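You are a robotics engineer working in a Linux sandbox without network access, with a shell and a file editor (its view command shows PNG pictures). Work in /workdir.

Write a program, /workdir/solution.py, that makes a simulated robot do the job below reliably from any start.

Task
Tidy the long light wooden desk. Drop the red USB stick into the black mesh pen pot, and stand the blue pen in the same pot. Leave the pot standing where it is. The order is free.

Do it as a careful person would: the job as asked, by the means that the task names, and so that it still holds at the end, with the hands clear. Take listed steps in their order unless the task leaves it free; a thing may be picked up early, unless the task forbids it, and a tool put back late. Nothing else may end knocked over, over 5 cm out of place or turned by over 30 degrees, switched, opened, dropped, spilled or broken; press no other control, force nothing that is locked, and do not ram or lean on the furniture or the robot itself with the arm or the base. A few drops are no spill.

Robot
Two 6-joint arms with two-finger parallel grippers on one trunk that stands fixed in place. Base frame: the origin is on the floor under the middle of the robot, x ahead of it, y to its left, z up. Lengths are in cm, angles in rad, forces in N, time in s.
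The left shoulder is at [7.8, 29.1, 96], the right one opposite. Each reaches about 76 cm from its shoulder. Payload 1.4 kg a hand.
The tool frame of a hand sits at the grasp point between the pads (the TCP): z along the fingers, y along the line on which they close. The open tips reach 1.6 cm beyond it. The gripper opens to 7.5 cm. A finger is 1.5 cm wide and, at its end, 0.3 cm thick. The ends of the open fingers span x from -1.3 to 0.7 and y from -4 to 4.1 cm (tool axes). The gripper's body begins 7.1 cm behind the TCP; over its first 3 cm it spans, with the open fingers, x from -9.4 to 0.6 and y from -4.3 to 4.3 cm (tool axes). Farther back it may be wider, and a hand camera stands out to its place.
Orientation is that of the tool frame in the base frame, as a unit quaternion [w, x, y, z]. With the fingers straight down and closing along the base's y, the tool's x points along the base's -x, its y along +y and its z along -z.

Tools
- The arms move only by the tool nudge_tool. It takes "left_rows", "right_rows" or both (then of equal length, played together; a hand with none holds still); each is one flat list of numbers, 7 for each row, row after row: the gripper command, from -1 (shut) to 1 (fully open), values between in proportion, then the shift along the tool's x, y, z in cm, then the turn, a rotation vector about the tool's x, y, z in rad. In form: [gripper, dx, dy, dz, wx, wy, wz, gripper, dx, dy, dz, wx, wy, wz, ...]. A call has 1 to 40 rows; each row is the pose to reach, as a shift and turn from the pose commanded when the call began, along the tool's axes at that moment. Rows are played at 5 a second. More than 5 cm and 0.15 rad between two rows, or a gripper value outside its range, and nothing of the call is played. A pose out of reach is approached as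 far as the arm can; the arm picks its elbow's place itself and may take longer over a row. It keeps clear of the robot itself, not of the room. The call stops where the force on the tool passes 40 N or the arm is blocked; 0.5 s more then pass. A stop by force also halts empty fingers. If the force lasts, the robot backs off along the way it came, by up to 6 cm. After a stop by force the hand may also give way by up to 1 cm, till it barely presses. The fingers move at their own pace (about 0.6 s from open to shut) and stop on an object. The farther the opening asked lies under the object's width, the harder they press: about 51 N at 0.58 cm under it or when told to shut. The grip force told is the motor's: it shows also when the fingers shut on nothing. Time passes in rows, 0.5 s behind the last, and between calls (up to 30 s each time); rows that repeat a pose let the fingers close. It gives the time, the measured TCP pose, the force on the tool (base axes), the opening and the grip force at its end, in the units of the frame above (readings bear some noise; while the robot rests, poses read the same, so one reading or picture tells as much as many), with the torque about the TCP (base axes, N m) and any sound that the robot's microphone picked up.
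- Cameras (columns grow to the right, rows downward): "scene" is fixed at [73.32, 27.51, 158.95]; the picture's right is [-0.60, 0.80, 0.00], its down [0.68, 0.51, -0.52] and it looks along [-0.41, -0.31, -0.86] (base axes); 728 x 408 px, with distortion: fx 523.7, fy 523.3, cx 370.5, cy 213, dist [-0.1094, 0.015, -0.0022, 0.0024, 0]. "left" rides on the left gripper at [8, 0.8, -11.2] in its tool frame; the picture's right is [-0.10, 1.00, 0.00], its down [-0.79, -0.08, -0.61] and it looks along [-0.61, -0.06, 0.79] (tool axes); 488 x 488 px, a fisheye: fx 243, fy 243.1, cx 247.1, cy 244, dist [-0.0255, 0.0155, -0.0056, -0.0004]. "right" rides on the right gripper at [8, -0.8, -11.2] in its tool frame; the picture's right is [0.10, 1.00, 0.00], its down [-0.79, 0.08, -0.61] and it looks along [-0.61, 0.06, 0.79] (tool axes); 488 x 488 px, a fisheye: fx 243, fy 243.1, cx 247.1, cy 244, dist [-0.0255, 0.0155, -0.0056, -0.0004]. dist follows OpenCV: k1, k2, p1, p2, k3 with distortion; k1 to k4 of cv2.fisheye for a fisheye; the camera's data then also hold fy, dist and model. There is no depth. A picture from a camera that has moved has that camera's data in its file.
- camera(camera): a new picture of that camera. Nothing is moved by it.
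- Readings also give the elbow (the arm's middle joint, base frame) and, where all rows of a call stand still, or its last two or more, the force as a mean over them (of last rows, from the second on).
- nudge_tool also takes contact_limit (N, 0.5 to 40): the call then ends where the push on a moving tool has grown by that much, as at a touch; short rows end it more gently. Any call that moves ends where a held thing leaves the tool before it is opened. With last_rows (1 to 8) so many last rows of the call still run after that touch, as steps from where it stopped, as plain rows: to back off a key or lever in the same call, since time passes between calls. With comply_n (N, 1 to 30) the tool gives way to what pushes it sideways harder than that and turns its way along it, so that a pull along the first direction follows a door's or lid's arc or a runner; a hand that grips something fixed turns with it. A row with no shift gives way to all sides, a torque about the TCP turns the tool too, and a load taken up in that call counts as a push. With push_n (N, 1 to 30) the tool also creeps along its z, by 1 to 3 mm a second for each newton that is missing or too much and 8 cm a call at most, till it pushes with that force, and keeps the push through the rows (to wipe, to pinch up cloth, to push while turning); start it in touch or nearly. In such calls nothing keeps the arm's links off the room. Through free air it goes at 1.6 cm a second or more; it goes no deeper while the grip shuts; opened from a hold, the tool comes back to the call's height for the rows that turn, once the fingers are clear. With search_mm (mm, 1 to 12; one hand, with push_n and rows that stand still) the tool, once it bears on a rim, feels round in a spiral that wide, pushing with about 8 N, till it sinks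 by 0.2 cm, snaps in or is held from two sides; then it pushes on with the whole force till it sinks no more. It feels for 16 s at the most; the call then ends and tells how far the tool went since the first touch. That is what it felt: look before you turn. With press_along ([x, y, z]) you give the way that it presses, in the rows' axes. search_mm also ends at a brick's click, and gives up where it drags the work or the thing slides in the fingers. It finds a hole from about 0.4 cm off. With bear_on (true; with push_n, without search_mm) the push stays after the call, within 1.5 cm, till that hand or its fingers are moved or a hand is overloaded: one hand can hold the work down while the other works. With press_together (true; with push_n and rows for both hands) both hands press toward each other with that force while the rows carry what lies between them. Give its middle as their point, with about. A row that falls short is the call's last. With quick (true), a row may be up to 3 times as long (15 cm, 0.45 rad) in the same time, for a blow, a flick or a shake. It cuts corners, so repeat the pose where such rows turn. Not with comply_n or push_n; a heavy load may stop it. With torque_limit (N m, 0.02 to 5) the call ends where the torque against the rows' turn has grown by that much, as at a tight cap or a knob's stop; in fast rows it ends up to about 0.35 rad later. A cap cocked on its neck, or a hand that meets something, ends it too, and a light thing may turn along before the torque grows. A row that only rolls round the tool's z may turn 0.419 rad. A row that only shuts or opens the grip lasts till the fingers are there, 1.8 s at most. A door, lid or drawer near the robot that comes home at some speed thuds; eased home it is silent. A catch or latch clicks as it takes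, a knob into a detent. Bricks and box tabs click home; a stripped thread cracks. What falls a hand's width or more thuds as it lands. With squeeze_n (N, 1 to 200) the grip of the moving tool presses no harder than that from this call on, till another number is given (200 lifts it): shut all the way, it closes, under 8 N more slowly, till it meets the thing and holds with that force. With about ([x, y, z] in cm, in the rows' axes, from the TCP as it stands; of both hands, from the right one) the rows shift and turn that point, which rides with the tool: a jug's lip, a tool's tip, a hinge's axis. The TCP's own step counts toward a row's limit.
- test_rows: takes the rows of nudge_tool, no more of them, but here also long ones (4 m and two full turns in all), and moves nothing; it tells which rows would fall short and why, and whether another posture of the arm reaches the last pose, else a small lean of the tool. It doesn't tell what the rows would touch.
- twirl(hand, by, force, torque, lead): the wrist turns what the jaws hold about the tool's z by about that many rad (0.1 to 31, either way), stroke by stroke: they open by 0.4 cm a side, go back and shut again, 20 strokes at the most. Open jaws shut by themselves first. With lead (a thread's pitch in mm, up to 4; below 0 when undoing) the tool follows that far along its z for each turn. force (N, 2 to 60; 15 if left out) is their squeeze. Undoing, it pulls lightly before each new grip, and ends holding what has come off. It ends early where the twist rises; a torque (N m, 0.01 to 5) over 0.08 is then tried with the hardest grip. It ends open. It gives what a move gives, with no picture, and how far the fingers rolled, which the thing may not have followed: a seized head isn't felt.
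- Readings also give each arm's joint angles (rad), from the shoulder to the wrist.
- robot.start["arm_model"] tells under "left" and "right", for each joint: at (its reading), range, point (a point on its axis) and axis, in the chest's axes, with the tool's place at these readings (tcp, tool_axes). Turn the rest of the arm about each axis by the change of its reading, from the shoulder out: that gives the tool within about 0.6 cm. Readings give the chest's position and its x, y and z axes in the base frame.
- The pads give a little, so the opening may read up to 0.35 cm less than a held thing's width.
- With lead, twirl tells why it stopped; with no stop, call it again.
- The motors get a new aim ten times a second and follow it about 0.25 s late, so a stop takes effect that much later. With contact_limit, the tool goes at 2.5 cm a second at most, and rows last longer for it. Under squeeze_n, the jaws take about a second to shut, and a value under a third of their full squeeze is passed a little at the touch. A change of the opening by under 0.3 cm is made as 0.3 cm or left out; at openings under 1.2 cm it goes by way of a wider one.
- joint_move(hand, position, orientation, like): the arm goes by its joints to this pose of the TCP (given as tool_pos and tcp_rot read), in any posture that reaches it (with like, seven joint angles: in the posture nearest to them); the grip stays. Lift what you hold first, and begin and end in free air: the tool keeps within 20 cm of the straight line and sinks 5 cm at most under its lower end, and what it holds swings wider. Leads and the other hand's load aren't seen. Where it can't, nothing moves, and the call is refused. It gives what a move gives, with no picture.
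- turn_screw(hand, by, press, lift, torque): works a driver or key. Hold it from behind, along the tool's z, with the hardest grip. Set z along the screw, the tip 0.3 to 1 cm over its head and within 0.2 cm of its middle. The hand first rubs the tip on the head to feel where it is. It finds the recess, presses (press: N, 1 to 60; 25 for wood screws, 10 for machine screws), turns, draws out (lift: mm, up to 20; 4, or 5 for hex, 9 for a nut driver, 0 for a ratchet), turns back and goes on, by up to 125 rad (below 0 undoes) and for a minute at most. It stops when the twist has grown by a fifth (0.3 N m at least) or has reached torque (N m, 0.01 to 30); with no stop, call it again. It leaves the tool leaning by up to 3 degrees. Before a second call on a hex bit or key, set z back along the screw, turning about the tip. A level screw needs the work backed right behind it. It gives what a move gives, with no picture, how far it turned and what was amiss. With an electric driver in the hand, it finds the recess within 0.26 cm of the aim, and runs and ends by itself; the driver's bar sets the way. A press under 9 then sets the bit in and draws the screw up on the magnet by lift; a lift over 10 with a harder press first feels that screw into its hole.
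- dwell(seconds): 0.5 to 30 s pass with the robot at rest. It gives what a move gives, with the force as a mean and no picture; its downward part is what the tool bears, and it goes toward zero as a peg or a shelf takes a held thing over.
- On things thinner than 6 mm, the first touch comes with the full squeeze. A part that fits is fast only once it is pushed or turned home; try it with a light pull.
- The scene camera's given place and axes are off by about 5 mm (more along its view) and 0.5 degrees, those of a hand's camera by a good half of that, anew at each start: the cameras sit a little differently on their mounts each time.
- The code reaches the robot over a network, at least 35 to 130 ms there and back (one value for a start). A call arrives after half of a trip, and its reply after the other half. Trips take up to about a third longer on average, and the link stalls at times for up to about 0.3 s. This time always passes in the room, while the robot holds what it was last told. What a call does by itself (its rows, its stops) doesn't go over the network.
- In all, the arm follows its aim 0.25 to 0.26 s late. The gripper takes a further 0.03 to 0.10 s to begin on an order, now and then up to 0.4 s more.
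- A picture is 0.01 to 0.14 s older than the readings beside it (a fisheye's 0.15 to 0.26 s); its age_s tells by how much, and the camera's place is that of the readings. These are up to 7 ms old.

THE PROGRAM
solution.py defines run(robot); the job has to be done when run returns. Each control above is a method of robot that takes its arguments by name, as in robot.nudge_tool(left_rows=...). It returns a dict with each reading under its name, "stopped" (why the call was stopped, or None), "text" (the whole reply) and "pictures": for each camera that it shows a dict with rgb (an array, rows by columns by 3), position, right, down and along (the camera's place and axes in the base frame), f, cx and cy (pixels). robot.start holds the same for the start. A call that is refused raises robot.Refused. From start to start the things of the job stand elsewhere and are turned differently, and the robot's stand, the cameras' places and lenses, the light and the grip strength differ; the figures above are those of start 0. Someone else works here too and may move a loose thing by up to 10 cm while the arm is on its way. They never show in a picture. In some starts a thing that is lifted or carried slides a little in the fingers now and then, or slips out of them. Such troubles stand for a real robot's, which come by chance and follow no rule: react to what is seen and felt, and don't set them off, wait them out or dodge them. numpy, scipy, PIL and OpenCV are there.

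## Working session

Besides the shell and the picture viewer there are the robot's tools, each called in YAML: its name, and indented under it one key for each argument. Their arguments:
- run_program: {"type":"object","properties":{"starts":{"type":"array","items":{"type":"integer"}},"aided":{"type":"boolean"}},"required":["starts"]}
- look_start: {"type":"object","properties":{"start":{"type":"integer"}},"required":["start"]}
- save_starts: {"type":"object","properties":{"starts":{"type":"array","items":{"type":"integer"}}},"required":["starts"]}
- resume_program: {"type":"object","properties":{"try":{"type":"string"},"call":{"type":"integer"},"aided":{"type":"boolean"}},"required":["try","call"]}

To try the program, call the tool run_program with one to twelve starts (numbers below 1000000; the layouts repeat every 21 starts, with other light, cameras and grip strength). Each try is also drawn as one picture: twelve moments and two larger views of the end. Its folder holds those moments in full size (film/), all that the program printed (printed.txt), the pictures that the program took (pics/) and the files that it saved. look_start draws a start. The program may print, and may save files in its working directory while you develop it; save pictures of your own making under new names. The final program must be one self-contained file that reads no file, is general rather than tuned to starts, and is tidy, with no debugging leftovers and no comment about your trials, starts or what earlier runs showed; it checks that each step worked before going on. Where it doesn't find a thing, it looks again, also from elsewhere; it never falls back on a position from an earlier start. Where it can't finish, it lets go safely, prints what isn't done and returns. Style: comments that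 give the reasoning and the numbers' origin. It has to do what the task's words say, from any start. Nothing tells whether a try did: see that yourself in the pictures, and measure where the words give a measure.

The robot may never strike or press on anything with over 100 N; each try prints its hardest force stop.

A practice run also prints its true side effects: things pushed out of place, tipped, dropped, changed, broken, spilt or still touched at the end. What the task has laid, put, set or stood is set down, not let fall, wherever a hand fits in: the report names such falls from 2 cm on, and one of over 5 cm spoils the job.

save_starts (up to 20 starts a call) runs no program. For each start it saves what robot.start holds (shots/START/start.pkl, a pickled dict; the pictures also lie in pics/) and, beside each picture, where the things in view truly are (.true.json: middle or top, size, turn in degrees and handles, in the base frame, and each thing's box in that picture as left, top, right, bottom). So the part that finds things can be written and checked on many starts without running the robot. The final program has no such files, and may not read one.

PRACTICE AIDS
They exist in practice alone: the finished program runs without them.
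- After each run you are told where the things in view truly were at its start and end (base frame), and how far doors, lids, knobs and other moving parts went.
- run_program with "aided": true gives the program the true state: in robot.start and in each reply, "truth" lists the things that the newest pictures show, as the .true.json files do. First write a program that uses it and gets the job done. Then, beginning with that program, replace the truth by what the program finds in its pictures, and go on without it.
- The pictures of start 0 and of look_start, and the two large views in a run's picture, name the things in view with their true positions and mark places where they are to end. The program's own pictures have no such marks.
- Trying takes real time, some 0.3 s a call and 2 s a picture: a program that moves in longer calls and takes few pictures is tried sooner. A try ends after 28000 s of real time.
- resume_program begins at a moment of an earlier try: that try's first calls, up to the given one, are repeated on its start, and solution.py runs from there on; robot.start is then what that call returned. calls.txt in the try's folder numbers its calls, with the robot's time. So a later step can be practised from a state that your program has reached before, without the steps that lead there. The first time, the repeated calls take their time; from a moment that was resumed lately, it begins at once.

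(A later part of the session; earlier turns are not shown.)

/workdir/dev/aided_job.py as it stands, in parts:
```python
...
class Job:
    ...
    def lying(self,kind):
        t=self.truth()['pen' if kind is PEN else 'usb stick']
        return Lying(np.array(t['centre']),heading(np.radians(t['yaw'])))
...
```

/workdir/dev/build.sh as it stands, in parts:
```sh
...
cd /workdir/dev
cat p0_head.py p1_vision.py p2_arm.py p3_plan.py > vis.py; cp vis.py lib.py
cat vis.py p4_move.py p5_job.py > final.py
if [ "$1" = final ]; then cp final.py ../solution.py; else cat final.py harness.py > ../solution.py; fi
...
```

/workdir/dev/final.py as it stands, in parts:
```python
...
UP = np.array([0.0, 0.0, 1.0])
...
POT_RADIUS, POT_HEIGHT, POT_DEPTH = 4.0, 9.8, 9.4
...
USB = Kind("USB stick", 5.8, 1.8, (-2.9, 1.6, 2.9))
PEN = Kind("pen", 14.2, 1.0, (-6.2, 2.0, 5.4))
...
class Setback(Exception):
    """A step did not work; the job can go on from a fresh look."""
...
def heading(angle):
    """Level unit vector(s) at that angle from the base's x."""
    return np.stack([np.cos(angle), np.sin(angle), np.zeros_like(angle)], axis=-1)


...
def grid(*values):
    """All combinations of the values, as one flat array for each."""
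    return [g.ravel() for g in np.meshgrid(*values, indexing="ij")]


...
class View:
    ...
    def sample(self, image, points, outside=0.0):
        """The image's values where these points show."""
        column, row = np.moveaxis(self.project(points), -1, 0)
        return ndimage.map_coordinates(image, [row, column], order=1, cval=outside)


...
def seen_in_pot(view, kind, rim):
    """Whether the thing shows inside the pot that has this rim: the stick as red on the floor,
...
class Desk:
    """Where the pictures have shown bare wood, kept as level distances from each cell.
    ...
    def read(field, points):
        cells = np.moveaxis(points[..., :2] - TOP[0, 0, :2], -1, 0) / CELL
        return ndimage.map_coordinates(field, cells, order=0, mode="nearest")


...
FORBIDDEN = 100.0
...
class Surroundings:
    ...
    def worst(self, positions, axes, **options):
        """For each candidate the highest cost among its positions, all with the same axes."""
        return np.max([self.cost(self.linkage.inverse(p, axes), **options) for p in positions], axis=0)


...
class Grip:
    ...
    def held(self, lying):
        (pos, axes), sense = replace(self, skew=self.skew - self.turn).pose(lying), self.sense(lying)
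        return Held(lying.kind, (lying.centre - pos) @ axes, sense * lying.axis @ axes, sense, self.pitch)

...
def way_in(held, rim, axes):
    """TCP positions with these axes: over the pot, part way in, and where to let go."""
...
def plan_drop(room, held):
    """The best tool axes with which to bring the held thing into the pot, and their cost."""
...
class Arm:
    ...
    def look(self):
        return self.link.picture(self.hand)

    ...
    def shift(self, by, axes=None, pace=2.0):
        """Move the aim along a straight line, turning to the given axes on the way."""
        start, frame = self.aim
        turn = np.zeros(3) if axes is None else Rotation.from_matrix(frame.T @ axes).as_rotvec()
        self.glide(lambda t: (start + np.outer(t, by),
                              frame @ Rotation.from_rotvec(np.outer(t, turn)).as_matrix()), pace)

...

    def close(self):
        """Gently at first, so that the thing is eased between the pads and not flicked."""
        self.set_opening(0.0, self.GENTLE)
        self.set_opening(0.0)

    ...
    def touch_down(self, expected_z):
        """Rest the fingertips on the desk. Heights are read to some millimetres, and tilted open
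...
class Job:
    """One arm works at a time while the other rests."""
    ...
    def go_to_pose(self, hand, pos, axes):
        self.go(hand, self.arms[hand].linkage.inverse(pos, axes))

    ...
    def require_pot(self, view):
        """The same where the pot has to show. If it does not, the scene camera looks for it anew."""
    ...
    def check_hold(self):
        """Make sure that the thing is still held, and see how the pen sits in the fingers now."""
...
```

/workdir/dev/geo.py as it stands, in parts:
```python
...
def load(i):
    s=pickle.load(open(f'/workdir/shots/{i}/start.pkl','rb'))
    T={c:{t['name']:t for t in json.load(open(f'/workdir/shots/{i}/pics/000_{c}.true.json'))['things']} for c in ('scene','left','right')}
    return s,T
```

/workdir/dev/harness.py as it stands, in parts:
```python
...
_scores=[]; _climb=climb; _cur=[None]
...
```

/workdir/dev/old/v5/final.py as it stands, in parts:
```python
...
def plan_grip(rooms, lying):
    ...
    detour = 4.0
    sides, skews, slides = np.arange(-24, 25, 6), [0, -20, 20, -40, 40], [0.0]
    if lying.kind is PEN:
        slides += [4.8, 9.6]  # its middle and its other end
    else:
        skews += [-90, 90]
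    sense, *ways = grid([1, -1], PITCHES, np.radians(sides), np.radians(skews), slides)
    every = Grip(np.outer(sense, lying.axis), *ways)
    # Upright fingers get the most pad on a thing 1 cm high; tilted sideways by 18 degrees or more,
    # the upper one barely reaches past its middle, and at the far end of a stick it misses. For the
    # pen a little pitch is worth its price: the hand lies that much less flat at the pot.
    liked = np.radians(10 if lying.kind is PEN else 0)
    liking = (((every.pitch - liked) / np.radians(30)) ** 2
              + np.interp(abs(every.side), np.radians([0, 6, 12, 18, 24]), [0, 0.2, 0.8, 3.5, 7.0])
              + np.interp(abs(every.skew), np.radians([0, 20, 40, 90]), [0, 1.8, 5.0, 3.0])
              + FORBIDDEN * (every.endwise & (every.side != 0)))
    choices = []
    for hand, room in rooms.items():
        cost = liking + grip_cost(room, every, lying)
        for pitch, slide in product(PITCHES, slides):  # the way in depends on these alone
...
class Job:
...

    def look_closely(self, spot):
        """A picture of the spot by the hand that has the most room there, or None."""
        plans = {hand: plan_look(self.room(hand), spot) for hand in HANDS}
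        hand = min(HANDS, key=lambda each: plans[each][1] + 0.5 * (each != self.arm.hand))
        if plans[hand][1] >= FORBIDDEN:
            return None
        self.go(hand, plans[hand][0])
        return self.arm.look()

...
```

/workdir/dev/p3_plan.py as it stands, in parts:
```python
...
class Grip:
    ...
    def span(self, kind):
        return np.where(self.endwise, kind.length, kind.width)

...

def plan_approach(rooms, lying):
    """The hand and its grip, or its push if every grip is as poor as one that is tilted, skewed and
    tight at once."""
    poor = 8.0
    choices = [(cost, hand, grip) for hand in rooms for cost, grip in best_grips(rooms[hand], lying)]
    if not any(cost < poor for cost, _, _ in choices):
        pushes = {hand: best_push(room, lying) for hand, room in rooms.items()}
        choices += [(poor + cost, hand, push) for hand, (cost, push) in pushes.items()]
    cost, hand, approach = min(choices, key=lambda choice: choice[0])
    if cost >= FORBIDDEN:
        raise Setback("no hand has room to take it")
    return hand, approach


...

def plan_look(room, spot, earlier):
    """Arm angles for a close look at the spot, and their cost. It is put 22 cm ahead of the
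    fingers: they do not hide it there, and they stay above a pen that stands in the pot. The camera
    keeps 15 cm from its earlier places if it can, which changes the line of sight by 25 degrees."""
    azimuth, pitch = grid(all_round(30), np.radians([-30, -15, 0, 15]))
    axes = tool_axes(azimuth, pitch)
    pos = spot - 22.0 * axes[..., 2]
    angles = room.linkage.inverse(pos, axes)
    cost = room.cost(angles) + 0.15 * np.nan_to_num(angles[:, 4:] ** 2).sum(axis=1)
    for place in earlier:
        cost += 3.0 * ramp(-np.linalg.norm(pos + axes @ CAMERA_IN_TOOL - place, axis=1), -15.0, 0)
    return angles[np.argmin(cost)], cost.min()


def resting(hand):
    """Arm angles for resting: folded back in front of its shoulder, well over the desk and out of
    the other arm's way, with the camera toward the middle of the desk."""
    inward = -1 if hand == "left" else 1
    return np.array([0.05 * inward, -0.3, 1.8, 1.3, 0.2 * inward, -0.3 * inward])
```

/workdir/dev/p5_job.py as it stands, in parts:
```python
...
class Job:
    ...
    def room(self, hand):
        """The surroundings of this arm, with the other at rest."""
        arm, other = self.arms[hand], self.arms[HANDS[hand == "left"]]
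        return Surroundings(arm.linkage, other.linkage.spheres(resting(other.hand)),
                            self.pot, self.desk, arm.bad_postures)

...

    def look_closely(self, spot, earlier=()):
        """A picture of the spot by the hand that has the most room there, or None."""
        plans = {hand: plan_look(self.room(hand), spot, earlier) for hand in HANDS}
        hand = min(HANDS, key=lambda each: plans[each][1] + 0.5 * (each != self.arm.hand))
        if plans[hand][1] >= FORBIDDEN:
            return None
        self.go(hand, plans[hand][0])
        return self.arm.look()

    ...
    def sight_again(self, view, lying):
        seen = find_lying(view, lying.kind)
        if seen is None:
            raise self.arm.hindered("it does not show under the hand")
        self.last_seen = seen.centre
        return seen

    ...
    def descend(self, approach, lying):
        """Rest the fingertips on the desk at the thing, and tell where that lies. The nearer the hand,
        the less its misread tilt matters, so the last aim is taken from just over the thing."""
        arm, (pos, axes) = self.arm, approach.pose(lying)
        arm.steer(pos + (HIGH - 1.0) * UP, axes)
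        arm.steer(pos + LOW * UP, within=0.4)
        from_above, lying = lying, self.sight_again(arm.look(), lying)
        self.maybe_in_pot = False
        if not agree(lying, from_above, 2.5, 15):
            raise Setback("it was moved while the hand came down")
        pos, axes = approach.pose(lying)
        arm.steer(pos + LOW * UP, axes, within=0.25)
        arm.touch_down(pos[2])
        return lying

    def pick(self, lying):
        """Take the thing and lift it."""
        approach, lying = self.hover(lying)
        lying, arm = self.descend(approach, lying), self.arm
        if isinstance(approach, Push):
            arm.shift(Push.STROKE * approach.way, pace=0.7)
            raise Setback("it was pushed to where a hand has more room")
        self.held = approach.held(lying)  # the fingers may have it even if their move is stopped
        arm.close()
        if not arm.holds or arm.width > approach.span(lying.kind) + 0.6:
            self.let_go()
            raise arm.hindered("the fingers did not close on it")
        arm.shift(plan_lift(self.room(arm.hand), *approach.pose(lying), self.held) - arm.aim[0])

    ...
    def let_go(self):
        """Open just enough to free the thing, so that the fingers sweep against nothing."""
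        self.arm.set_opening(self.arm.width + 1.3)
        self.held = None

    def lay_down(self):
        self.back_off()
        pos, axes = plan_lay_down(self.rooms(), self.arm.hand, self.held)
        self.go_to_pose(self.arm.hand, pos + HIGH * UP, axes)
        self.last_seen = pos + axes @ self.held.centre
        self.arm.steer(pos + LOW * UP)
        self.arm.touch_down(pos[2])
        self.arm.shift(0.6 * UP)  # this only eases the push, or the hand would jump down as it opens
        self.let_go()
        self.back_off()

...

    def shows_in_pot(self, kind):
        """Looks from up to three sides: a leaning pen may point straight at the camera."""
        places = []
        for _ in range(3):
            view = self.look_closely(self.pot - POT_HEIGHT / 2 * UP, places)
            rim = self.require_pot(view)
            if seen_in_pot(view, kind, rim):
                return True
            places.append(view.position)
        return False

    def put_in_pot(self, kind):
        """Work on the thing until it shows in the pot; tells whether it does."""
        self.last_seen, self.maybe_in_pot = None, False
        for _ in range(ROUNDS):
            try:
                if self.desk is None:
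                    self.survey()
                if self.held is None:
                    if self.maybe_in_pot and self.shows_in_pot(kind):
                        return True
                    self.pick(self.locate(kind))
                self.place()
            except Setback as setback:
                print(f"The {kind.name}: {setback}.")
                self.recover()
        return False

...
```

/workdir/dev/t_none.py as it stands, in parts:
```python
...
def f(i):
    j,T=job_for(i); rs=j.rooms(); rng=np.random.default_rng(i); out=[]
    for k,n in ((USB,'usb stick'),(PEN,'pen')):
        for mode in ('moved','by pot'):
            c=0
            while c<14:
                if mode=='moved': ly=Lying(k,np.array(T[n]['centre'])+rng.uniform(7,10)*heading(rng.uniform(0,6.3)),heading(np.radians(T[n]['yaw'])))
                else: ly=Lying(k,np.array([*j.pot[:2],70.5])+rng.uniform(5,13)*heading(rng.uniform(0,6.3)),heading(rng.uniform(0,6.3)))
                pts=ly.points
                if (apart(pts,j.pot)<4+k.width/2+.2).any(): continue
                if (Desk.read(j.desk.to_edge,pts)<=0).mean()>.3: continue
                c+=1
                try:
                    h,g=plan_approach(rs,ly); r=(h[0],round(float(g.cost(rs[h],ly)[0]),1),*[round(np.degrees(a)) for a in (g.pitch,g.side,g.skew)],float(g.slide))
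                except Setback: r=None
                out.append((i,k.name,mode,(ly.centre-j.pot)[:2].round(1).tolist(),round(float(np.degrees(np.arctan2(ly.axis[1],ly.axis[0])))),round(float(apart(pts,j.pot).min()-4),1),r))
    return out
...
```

```bash
cd /workdir/dev; mkdir -p old/push; cp p3_plan.py p5_job.py old/push/; cp old/v5/p3_plan.py old/v5/p5_job.py .
python - <<'EOF'
p=open('p3_plan.py').read(); q=open('old/push/p3_plan.py').read()
p=p.replace(p[p.index("def plan_look("):p.index("def resting(")], q[q.index("def plan_look("):q.index("def resting(")])
p=p.replace('''    # Upright fingers get the most pad on a thing 1 cm high; tilted sideways by 18 degrees or more,
    # the upper one barely reaches past its middle, and at the far end of a stick it misses. For the
    # pen a little pitch is worth its price: the hand lies that much less flat at the pot.
''','''    # Upright fingers get the most pad on a thing under 1 cm high. Tilted sideways by 18 degrees, the
    # upper one barely reaches past its middle; by 24 it may pass over it, so that is a last resort.
    # For the pen a little pitch is worth its price: the hand lies that much less flat at the pot.
''')
open('p3_plan.py','w').write(p)

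p=open('p5_job.py').read(); q=open('old/push/p5_job.py').read()
p=p.replace('''    def look_closely(self, spot):''','''    def look_closely(self, spot, earlier=()):''').replace("plan_look(self.room(hand), spot) for","plan_look(self.room(hand), spot, earlier) for")
p=p.replace(p[p.index("    def shows_in_pot("):p.index("    def put_in_pot(")], q[q.index("    def shows_in_pot("):q.index("    def put_in_pot(")])
p=p.replace('''        self.arm.touch_down(pos[2])
        self.let_go()
''','''        self.arm.touch_down(pos[2])
        self.arm.shift(0.6 * UP)  # this only eases the push, or the hand would jump down as it opens
        self.let_go()
''')
p=p.replace('''        from_above, lying = lying, self.sight_again(arm.look(), lying)
''','''        from_above, lying = lying, self.sight_again(arm.look(), lying)
        self.maybe_in_pot = False
''')
p=p.replace('''        arm.close()
''','''        arm.close(grip.span(lying.kind))
''')
open('p5_job.py','w').write(p)

p=open('p4_move.py').read()
p=p.replace('''    def close(self):
        """Gently at first, so that the thing is eased between the pads and not flicked."""
''','''    def close(self, span):
        """Gently at first, so that the thing is eased between the pads and not flicked. A hand that is
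        tilted sideways lifts its lower finger off the desk as it closes, and is aimed that much lower."""
        rise = abs(self.aim[1][2, 1]) * (self.opening - span) / 2
        if rise > 0.3:
            self.shift(-rise * UP)
''')
open('p4_move.py','w').write(p)
EOF
./build.sh; diff old/v5/final.py final.py
sed -i 's/plan_approach(/plan_grip(/g; s/g.cost(rs\[h\],ly)/grip_cost(rs[h],g,ly)/' t_plan.py t_none.py
```

```text
728,730c728,730
<     # Upright fingers get the most pad on a thing 1 cm high; tilted sideways by 18 degrees or more,
<     # the upper one barely reaches past its middle, and at the far end of a stick it misses. For the
<     # pen a little pitch is worth its price: the hand lies that much less flat at the pot.
---
>     # Upright fingers get the most pad on a thing under 1 cm high. Tilted sideways by 18 degrees, the
>     # upper one barely reaches past its middle; by 24 it may pass over it, so that is a last resort.
>     # For the pen a little pitch is worth its price: the hand lies that much less flat at the pot.
776c776
< def plan_look(room, spot):
---
> def plan_look(room, spot, earlier):
778c778,779
<     fingers: they do not hide it there, and they stay above a pen that stands in the pot."""
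---
>     fingers: they do not hide it there, and they stay above a pen that stands in the pot. The camera
>     keeps 15 cm from its earlier places if it can, which changes the line of sight by 25 degrees."""
781c782,783
<     angles = room.linkage.inverse(spot - 22.0 * axes[..., 2], axes)
---
>     pos = spot - 22.0 * axes[..., 2]
>     angles = room.linkage.inverse(pos, axes)
782a785,786
>     for place in earlier:
>         cost += 3.0 * ramp(-np.linalg.norm(pos + axes @ CAMERA_IN_TOOL - place, axis=1), -15.0, 0)
949,950c953,958
<     def close(self):
<         """Gently at first, so that the thing is eased between the pads and not flicked."""
---
>     def close(self, span):
>         """Gently at first, so that the thing is eased between the pads and not flicked. A hand that is
>         tilted sideways lifts its lower finger off the desk as it closes, and is aimed that much lower."""
>         rise = abs(self.aim[1][2, 1]) * (self.opening - span) / 2
>         if rise > 0.3:
>             self.shift(-rise * UP)
1042c1050
<     def look_closely(self, spot):
---
>     def look_closely(self, spot, earlier=()):
1044c1052
<         plans = {hand: plan_look(self.room(hand), spot) for hand in HANDS}
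---
>         plans = {hand: plan_look(self.room(hand), spot, earlier) for hand in HANDS}
1133a1142
>         self.maybe_in_pot = False
1140c1149
<         arm.close()
---
>         arm.close(grip.span(lying.kind))
1167a1177
>         self.arm.shift(0.6 * UP)  # this only eases the push, or the hand would jump down as it opens
1208,1209c1218,1226
<         view = self.look_closely(self.pot - POT_HEIGHT / 2 * UP)
<         return seen_in_pot(view, kind, self.require_pot(view))
---
>         """Looks from up to three sides: a leaning pen may point straight at the camera."""
>         places = []
>         for _ in range(3):
>             view = self.look_closely(self.pot - POT_HEIGHT / 2 * UP, places)
>             rim = self.require_pot(view)
>             if seen_in_pot(view, kind, rim):
>                 return True
>             places.append(view.position)
>         return False
```

run_program:
  starts: [411,420,430,500,501,502,503,504,505,506,507,508]

```text
start 411: the program ran to its end; ended at 183 s after 118 calls; force stops 0; side effects: none; picture: runs/025_start411/film.png
truly, at the start (base frame, cm): usb stick middle [56.3, -10.9, 70.4], turned -5.0 degrees; pen pot middle [53.0, -0.9, 74.9], turned -6.0 degrees; pen middle [62.0, 12.6, 70.5], turned 116.0 degrees
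truly, at the end (base frame, cm): usb stick middle [54.5, -2.1, 73.2], turned 29.0 degrees; pen pot middle [53.0, -0.9, 74.9], turned -6.0 degrees; pen middle [53.5, -1.4, 76.2], turned -33.0 degrees
   [robot] 38.7 heard: thud
The USB stick is in the pot.
The pen: it was moved while the hand came down.
The pen: it was laid down for a better grip.
The pen is in the pot.

start 420: the program ran to its end; ended at 117 s after 84 calls; force stops 0; side effects: none; picture: runs/025_start420/film.png
truly, at the start (base frame, cm): usb stick middle [45.0, -11.7, 70.4], turned 57.0 degrees; pen pot middle [54.7, 7.9, 74.9], turned 107.0 degrees; pen middle [36.2, 13.9, 70.5], turned -40.0 degrees; aa battery middle [65.6, -10.3, 70.7], turned 45.0 degrees
truly, at the end (base frame, cm): usb stick middle [53.3, 8.1, 70.8], turned 84.0 degrees; pen pot middle [54.7, 7.9, 74.9], turned 107.0 degrees; pen middle [56.1, 9.5, 77.2], turned 44.0 degrees; pink plastic box middle [29.3, 60.5, 75.5], turned 53.0 degrees
The USB stick: it was moved while the hand came down.
The USB stick is in the pot.
The pen is in the pot.

start 430: the program ran to its end; ended at 147 s after 107 calls; force stops 0; side effects: none; picture: runs/025_start430/film.png
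truly, at the start (base frame, cm): usb stick middle [56.1, -11.4, 70.4], turned -39.0 degrees; pen pot middle [57.0, 4.2, 74.9], turned 99.0 degrees; pen middle [36.6, 4.9, 70.5], turned -41.0 degrees
truly, at the end (base frame, cm): usb stick middle [56.0, 2.0, 73.3], turned -170.0 degrees; pen pot middle [56.9, 4.2, 74.9], turned 99.0 degrees; pen middle [55.0, 4.1, 77.0], turned 175.0 degrees; thick old television middle [71.2, 36.3, 99.0], turned -40.0 degrees
The USB stick is in the pot.
The pen: it was laid down for a better grip.
The pen is in the pot.

start 500: the program ran to its end; ended at 113 s after 82 calls; force stops 0; side effects: none; picture: runs/025_start500/film.png
truly, at the start (base frame, cm): usb stick middle [45.0, -21.0, 70.4], turned 132.0 degrees; pen pot middle [40.3, -2.4, 74.9], turned 104.0 degrees; pen middle [32.8, 10.5, 70.5], turned -165.0 degrees; aa battery middle [62.0, -19.2, 70.7], turned 45.0 degrees
truly, at the end (base frame, cm): usb stick middle [40.1, -2.7, 70.8], turned -161.0 degrees; pen pot middle [40.3, -2.4, 74.9], turned 104.0 degrees; pen middle [40.7, -2.7, 76.3], turned 131.0 degrees; pink plastic box middle [25.8, 56.9, 75.5], turned 53.0 degrees; aa battery middle [62.0, -19.2, 70.7], turned 45.0 degrees; thick old television middle [71.2, 29.2, 99.0], turned -40.0 degrees
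The USB stick is in the pot.
The pen: it was moved while the hand came down.
The pen is in the pot.

start 501: the program ran to its end; ended at 97 s after 73 calls; force stops 0; side effects: none; picture: runs/025_start501/film.png
truly, at the start (base frame, cm): usb stick middle [44.3, -23.8, 70.4], turned -118.0 degrees; pen pot middle [32.3, -13.5, 74.9], turned -123.0 degrees; pen middle [24.7, -0.8, 70.5], turned 15.0 degrees; aa battery middle [35.3, -45.0, 70.7], turned 0.0 degrees; white paper tissue middle [52.4, -60.4, 81.7], its own corners [[54.3, -66.0, 75.2], [51.3, -54.8, 75.4], [51.1, -52.5, 88.1], [53.2, -68.2, 88.1]], 11% lying open
truly, at the end (base frame, cm): usb stick middle [32.8, -13.4, 70.8], turned 142.0 degrees; pen pot middle [32.3, -13.5, 74.9], turned -123.0 degrees; pen middle [34.1, -15.4, 78.2], turned -37.0 degrees; aa battery middle [35.3, -45.0, 70.7], turned 0.0 degrees; pink plastic box middle [63.5, 22.0, 75.5], turned 8.0 degrees; white paper tissue middle [52.4, -60.4, 81.7], its own corners [[54.3, -66.0, 75.2], [51.3, -54.8, 75.4], [51.1, -52.5, 88.1], [53.2, -68.2, 88.1]], 11% lying open
The USB stick is in the pot.
The pen is in the pot.

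start 502: the program ran to its end; ended at 128 s after 80 calls; force stops 0; side effects: none; picture: runs/025_start502/film.png
truly, at the start (base frame, cm): usb stick middle [59.1, -16.8, 70.4], turned 108.0 degrees; pen pot middle [45.3, -10.1, 74.9], turned 131.0 degrees; pen middle [46.8, 8.1, 70.5], turned -133.0 degrees
truly, at the end (base frame, cm): usb stick middle [45.1, -9.5, 70.8], turned -149.0 degrees; pen pot middle [45.3, -10.2, 74.9], turned 131.0 degrees; pen middle [45.5, -10.5, 76.3], turned 128.0 degrees; pink plastic box middle [29.4, 53.4, 75.5], turned 53.0 degrees
The USB stick is in the pot.
The pen is in the pot.

start 503: the program ran to its end; ended at 104 s after 81 calls; force stops 0; side effects: none; picture: runs/025_start503/film.png
truly, at the start (base frame, cm): usb stick middle [58.5, -22.1, 70.4], turned -67.0 degrees; pen pot middle [46.7, 3.5, 74.9], turned -12.0 degrees; pen middle [33.3, 19.7, 70.5], turned 3.0 degrees
truly, at the end (base frame, cm): usb stick middle [47.4, 3.0, 70.8], turned -103.0 degrees; pen pot middle [46.7, 3.6, 74.9], turned -12.0 degrees; pen middle [47.5, 4.0, 76.3], turned -13.0 degrees; pink plastic box middle [29.3, 60.5, 75.5], turned 53.0 degrees
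The USB stick is in the pot.
The pen: it was moved while the hand came down.
The pen is in the pot.

start 504: the program ran to its end; ended at 88 s after 68 calls; force stops 0; side effects: none; picture: runs/025_start504/film.png
truly, at the start (base frame, cm): usb stick middle [45.0, -11.7, 70.4], turned 57.0 degrees; pen pot middle [54.7, 7.9, 74.9], turned 107.0 degrees; pen middle [36.2, 13.9, 70.5], turned -40.0 degrees
truly, at the end (base frame, cm): usb stick middle [55.5, 8.2, 71.3], turned 43.0 degrees; pen pot middle [54.8, 7.9, 74.9], turned 107.0 degrees; pen middle [54.6, 7.0, 76.3], turned -61.0 degrees; pink plastic box middle [29.3, 60.5, 75.5], turned 53.0 degrees
The USB stick is in the pot.
The pen is in the pot.

start 505: the program ran to its end; ended at 99 s after 73 calls; force stops 0; side effects: none; picture: runs/025_start505/film.png
truly, at the start (base frame, cm): usb stick middle [56.8, -26.3, 70.4], turned 45.0 degrees; pen pot middle [37.5, -10.0, 74.9], turned 11.0 degrees; pen middle [52.7, 3.9, 70.5], turned 126.0 degrees
truly, at the end (base frame, cm): usb stick middle [38.2, -10.2, 70.8], turned -127.0 degrees; pen pot middle [37.5, -10.0, 74.9], turned 11.0 degrees; pen middle [37.4, -7.5, 78.0], turned 101.0 degrees; pink plastic box middle [25.8, 56.9, 75.5], turned 53.0 degrees; thick old television middle [71.2, 29.2, 99.0], turned -40.0 degrees
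The USB stick is in the pot.
The pen is in the pot.

start 506: the program ran to its end; ended at 97 s after 69 calls; force stops 0; side effects: none; picture: runs/025_start506/film.png
truly, at the start (base frame, cm): usb stick middle [55.9, -15.9, 70.4], turned 25.0 degrees; pen pot middle [42.1, -2.3, 74.9], turned 173.0 degrees; pen middle [33.3, 15.6, 70.5], turned -80.0 degrees
truly, at the end (base frame, cm): usb stick middle [42.2, -2.9, 70.8], turned -134.0 degrees; pen pot middle [42.1, -2.3, 74.9], turned 173.0 degrees; pen middle [42.9, -2.3, 76.2], turned 135.0 degrees; thick old television middle [67.7, 32.8, 99.0], turned -40.0 degrees; pink plastic box middle [22.3, 60.5, 75.5], turned 53.0 degrees
The USB stick is in the pot.
The pen is in the pot.

start 507: the program ran to its end; ended at 100 s after 70 calls; force stops 0; side effects: none; picture: runs/025_start507/film.png
truly, at the start (base frame, cm): usb stick middle [51.1, -13.4, 70.4], turned -25.0 degrees; pen pot middle [39.0, -6.9, 74.9], turned -57.0 degrees; pen middle [23.5, 7.3, 70.5], turned -8.0 degrees
truly, at the end (base frame, cm): usb stick middle [39.9, -7.2, 70.8], turned 80.0 degrees; pen pot middle [39.0, -6.8, 74.9], turned -57.0 degrees; pen middle [39.2, -7.6, 76.2], turned -55.0 degrees; aa battery middle [51.9, -24.0, 70.7], turned 45.0 degrees; pink plastic box middle [25.8, 56.9, 75.5], turned 53.0 degrees; thick old television middle [71.2, 29.2, 99.0], turned -40.0 degrees
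The USB stick is in the pot.
The pen is in the pot.

start 508: the program ran to its end; ended at 115 s after 79 calls; force stops 0; side effects: none; picture: runs/025_start508/film.png
truly, at the start (base frame, cm): usb stick middle [57.6, -26.2, 70.4], turned -69.0 degrees; pen pot middle [61.2, -3.0, 74.9], turned -98.0 degrees; pen middle [40.9, 2.6, 70.5], turned 15.0 degrees
truly, at the end (base frame, cm): usb stick middle [61.4, -3.4, 70.8], turned -118.0 degrees; pen pot middle [61.3, -3.0, 74.9], turned -98.0 degrees; pen middle [63.2, -4.6, 78.0], turned -48.0 degrees; pink plastic box middle [29.4, 53.4, 75.5], turned 53.0 degrees
The USB stick: it was moved while the hand came down.
The USB stick is in the pot.
The pen is in the pot.
```

View /workdir/runs/025_start430/film.png

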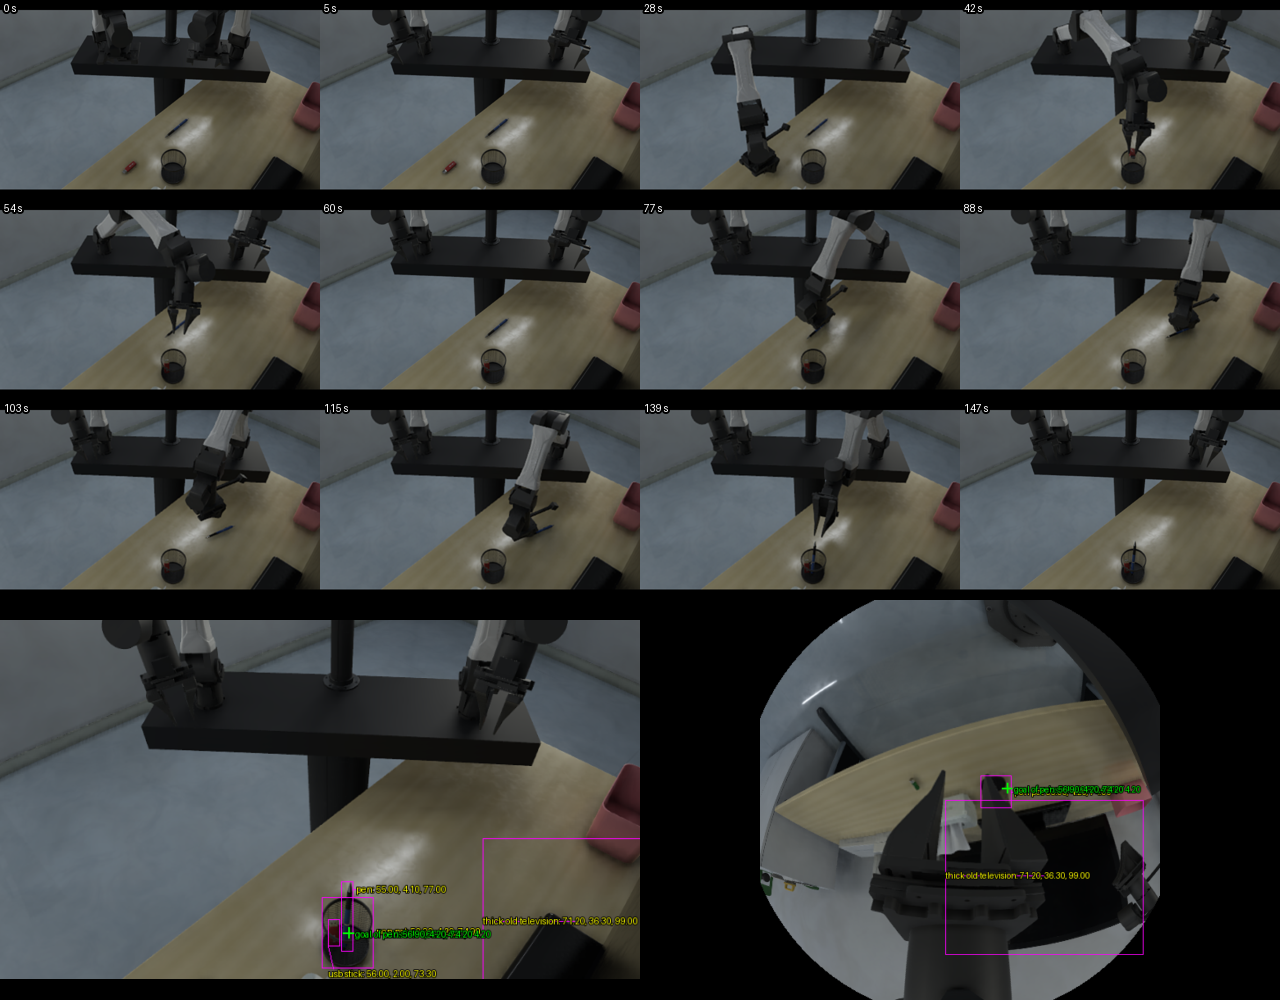

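```bash
cd /workdir/dev; cat inject1.py inject2.py; python - <<'EOF'
import pickle,glob
for d in sorted(glob.glob('/workdir/runs/025_*')):
    S,M=pickle.load(open(d+'/scores.pkl','rb'))
    print(d[-3:],[(s[0].split('<')[0][:12],round(s[2],2)) for s in S if 'seen_in_pot' in s[0] or 'require_pot' in s[0]])
EOF
```

```text
# fault injection: blind scene camera, forced detours
_View=View
def View(p,w):
    if p['model']!='fisheye': p=dict(p,rgb=np.full_like(p['rgb'],90))
    return _View(p,w)
_pg=plan_grip; _pd=plan_drop; _n={USB:0,PEN:0}; _force=[False]
def plan_drop(room,held):
    a,c=_pd(room,held)
    import sys
    if sys._getframe(1).f_code.co_name=='place' and held.kind is USB and _n[USB]==0: _n[USB]=1; return a,1e3
    return a,c
def plan_grip(rooms,lying):
    h,g=_pg(rooms,lying)
    if lying.kind is PEN and _n[PEN]<2:
        _n[PEN]+=1
        for g2 in (replace(g,slide=4.8 if _n[PEN]==1 else 9.6,skew=np.radians(20 if _n[PEN]==1 else 0)),replace(g,slide=4.8)):
            if descent_cost(rooms[h],*[a[None] for a in g2.pose(lying)])[0]<3: print('forced',g2.slide,g2.skew); return h,g2
    return h,g

# fault injection: the pot is believed 8 cm off; or the pen can never be placed
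_survey=Job.survey; _sight=Job.sight_pot; ROUNDS=12
def survey(self):
    _survey(self); a=(self.pot[0]*7)%6.28; self.pot=self.pot+8*heading(a); print('pot believed at',self.pot.round(1))
Job.survey=survey
_place=Job.place
def place(self):
    if self.held.kind is PEN and self.link.robot.start['left_tool_pos'][0]%1<0.5:
        global ROUNDS
        self.check_hold(); raise Setback('injected')
    _place(self)
Job.place=place
411 [('fit_pot', 2.56), ('fit_pot', 2.56), ('fit_pot', 2.51), ('fit_pot', 2.54), ('seen_in_pot', 0.66)]
420 [('fit_pot', 2.71), ('fit_pot', 2.74), ('fit_pot', 2.07), ('fit_pot', 2.7), ('seen_in_pot', 0.47)]
430 [('fit_pot', 2.44), ('fit_pot', 2.57), ('fit_pot', 2.17), ('fit_pot', 2.48), ('seen_in_pot', 0.35)]
500 [('fit_pot', 2.58), ('fit_pot', 2.46), ('fit_pot', 2.44), ('fit_pot', 2.36), ('seen_in_pot', 0.52)]
501 [('fit_pot', 2.64), ('fit_pot', 2.52), ('fit_pot', 2.49), ('fit_pot', 2.63), ('seen_in_pot', 0.43)]
502 [('fit_pot', 2.61), ('fit_pot', 2.51), ('fit_pot', 2.4), ('fit_pot', 2.48), ('seen_in_pot', 0.43)]
503 [('fit_pot', 2.63), ('fit_pot', 2.67), ('fit_pot', 2.35), ('fit_pot', 2.45), ('seen_in_pot', 0.65)]
504 [('fit_pot', 2.64), ('fit_pot', 2.67), ('fit_pot', 2.14), ('fit_pot', 2.6), ('seen_in_pot', 0.64)]
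505 [('fit_pot', 2.67), ('fit_pot', 2.62), ('fit_pot', 2.26), ('fit_pot', 2.54), ('seen_in_pot', 0.57)]
506 [('fit_pot', 2.66), ('fit_pot', 2.59), ('fit_pot', 2.41), ('fit_pot', 2.41), ('seen_in_pot', 0.58)]
507 [('fit_pot', 2.67), ('fit_pot', 2.58), ('fit_pot', 2.48), ('fit_pot', 2.43), ('seen_in_pot', 0.68)]
508 [('fit_pot', 2.58), ('fit_pot', 2.59), ('fit_pot', 2.37), ('fit_pot', 2.52), ('seen_in_pot', 0.48)]
```

```bash
cd /workdir/dev; cat > inject4.py <<'EOF'

# fault injection: each thing is lost near the pot (pen twice); every check takes three views
_place=Job.place; _n={USB:1,PEN:2}; _rng=np.random.default_rng()
def place(self):
    k=self.held.kind
    if _n[k]>0:
        self.check_hold(); axes,cost=plan_drop(self.room(self.arm.hand),self.held)
        if cost<FORBIDDEN:
            for _ in range(50):
                rim=self.pot+_rng.uniform(6,9)*heading(_rng.uniform(0,6.3)); pos=way_in(self.held,rim,axes)[0]
                room=self.room(self.arm.hand)
                if room.worst([pos],axes)[0]<2 and Desk.read(self.desk.to_edge,rim[None])[0]>14:
                    _n[k]-=1; self.maybe_in_pot=True
                    self.go_to_pose(self.arm.hand,pos,axes); self.let_go(); raise Setback('injected loss')
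    _place(self)
Job.place=place
def shows_in_pot(self,kind):
    places=[]; v=[]
    for _ in range(3):
        view=self.look_closely(self.pot-POT_HEIGHT/2*UP,places); rim=self.require_pot(view)
        s=seen_in_pot(view,kind,rim); places.append(view.position)
        x,y=grid(*[np.arange(-3.6,3.7,0.2)]*2); spots=rim-POT_DEPTH*UP+np.column_stack([x,y,np.full(len(x),0.7)])
        v.append((bool(s),round(_scores[-1][2] if kind is PEN else float(view.sample(view.colour[USB],spots[np.hypot(x,y)<3.7]).sum()*.04),2),(view.position-self.pot).round().tolist()))
    print('CHECK',kind.name,v)
    return sum(a[0] for a in v)>=2
Job.shows_in_pot=shows_in_pot
EOF
cat final.py inject4.py harness.py > ../solution.py
```

```text
(no output)
```

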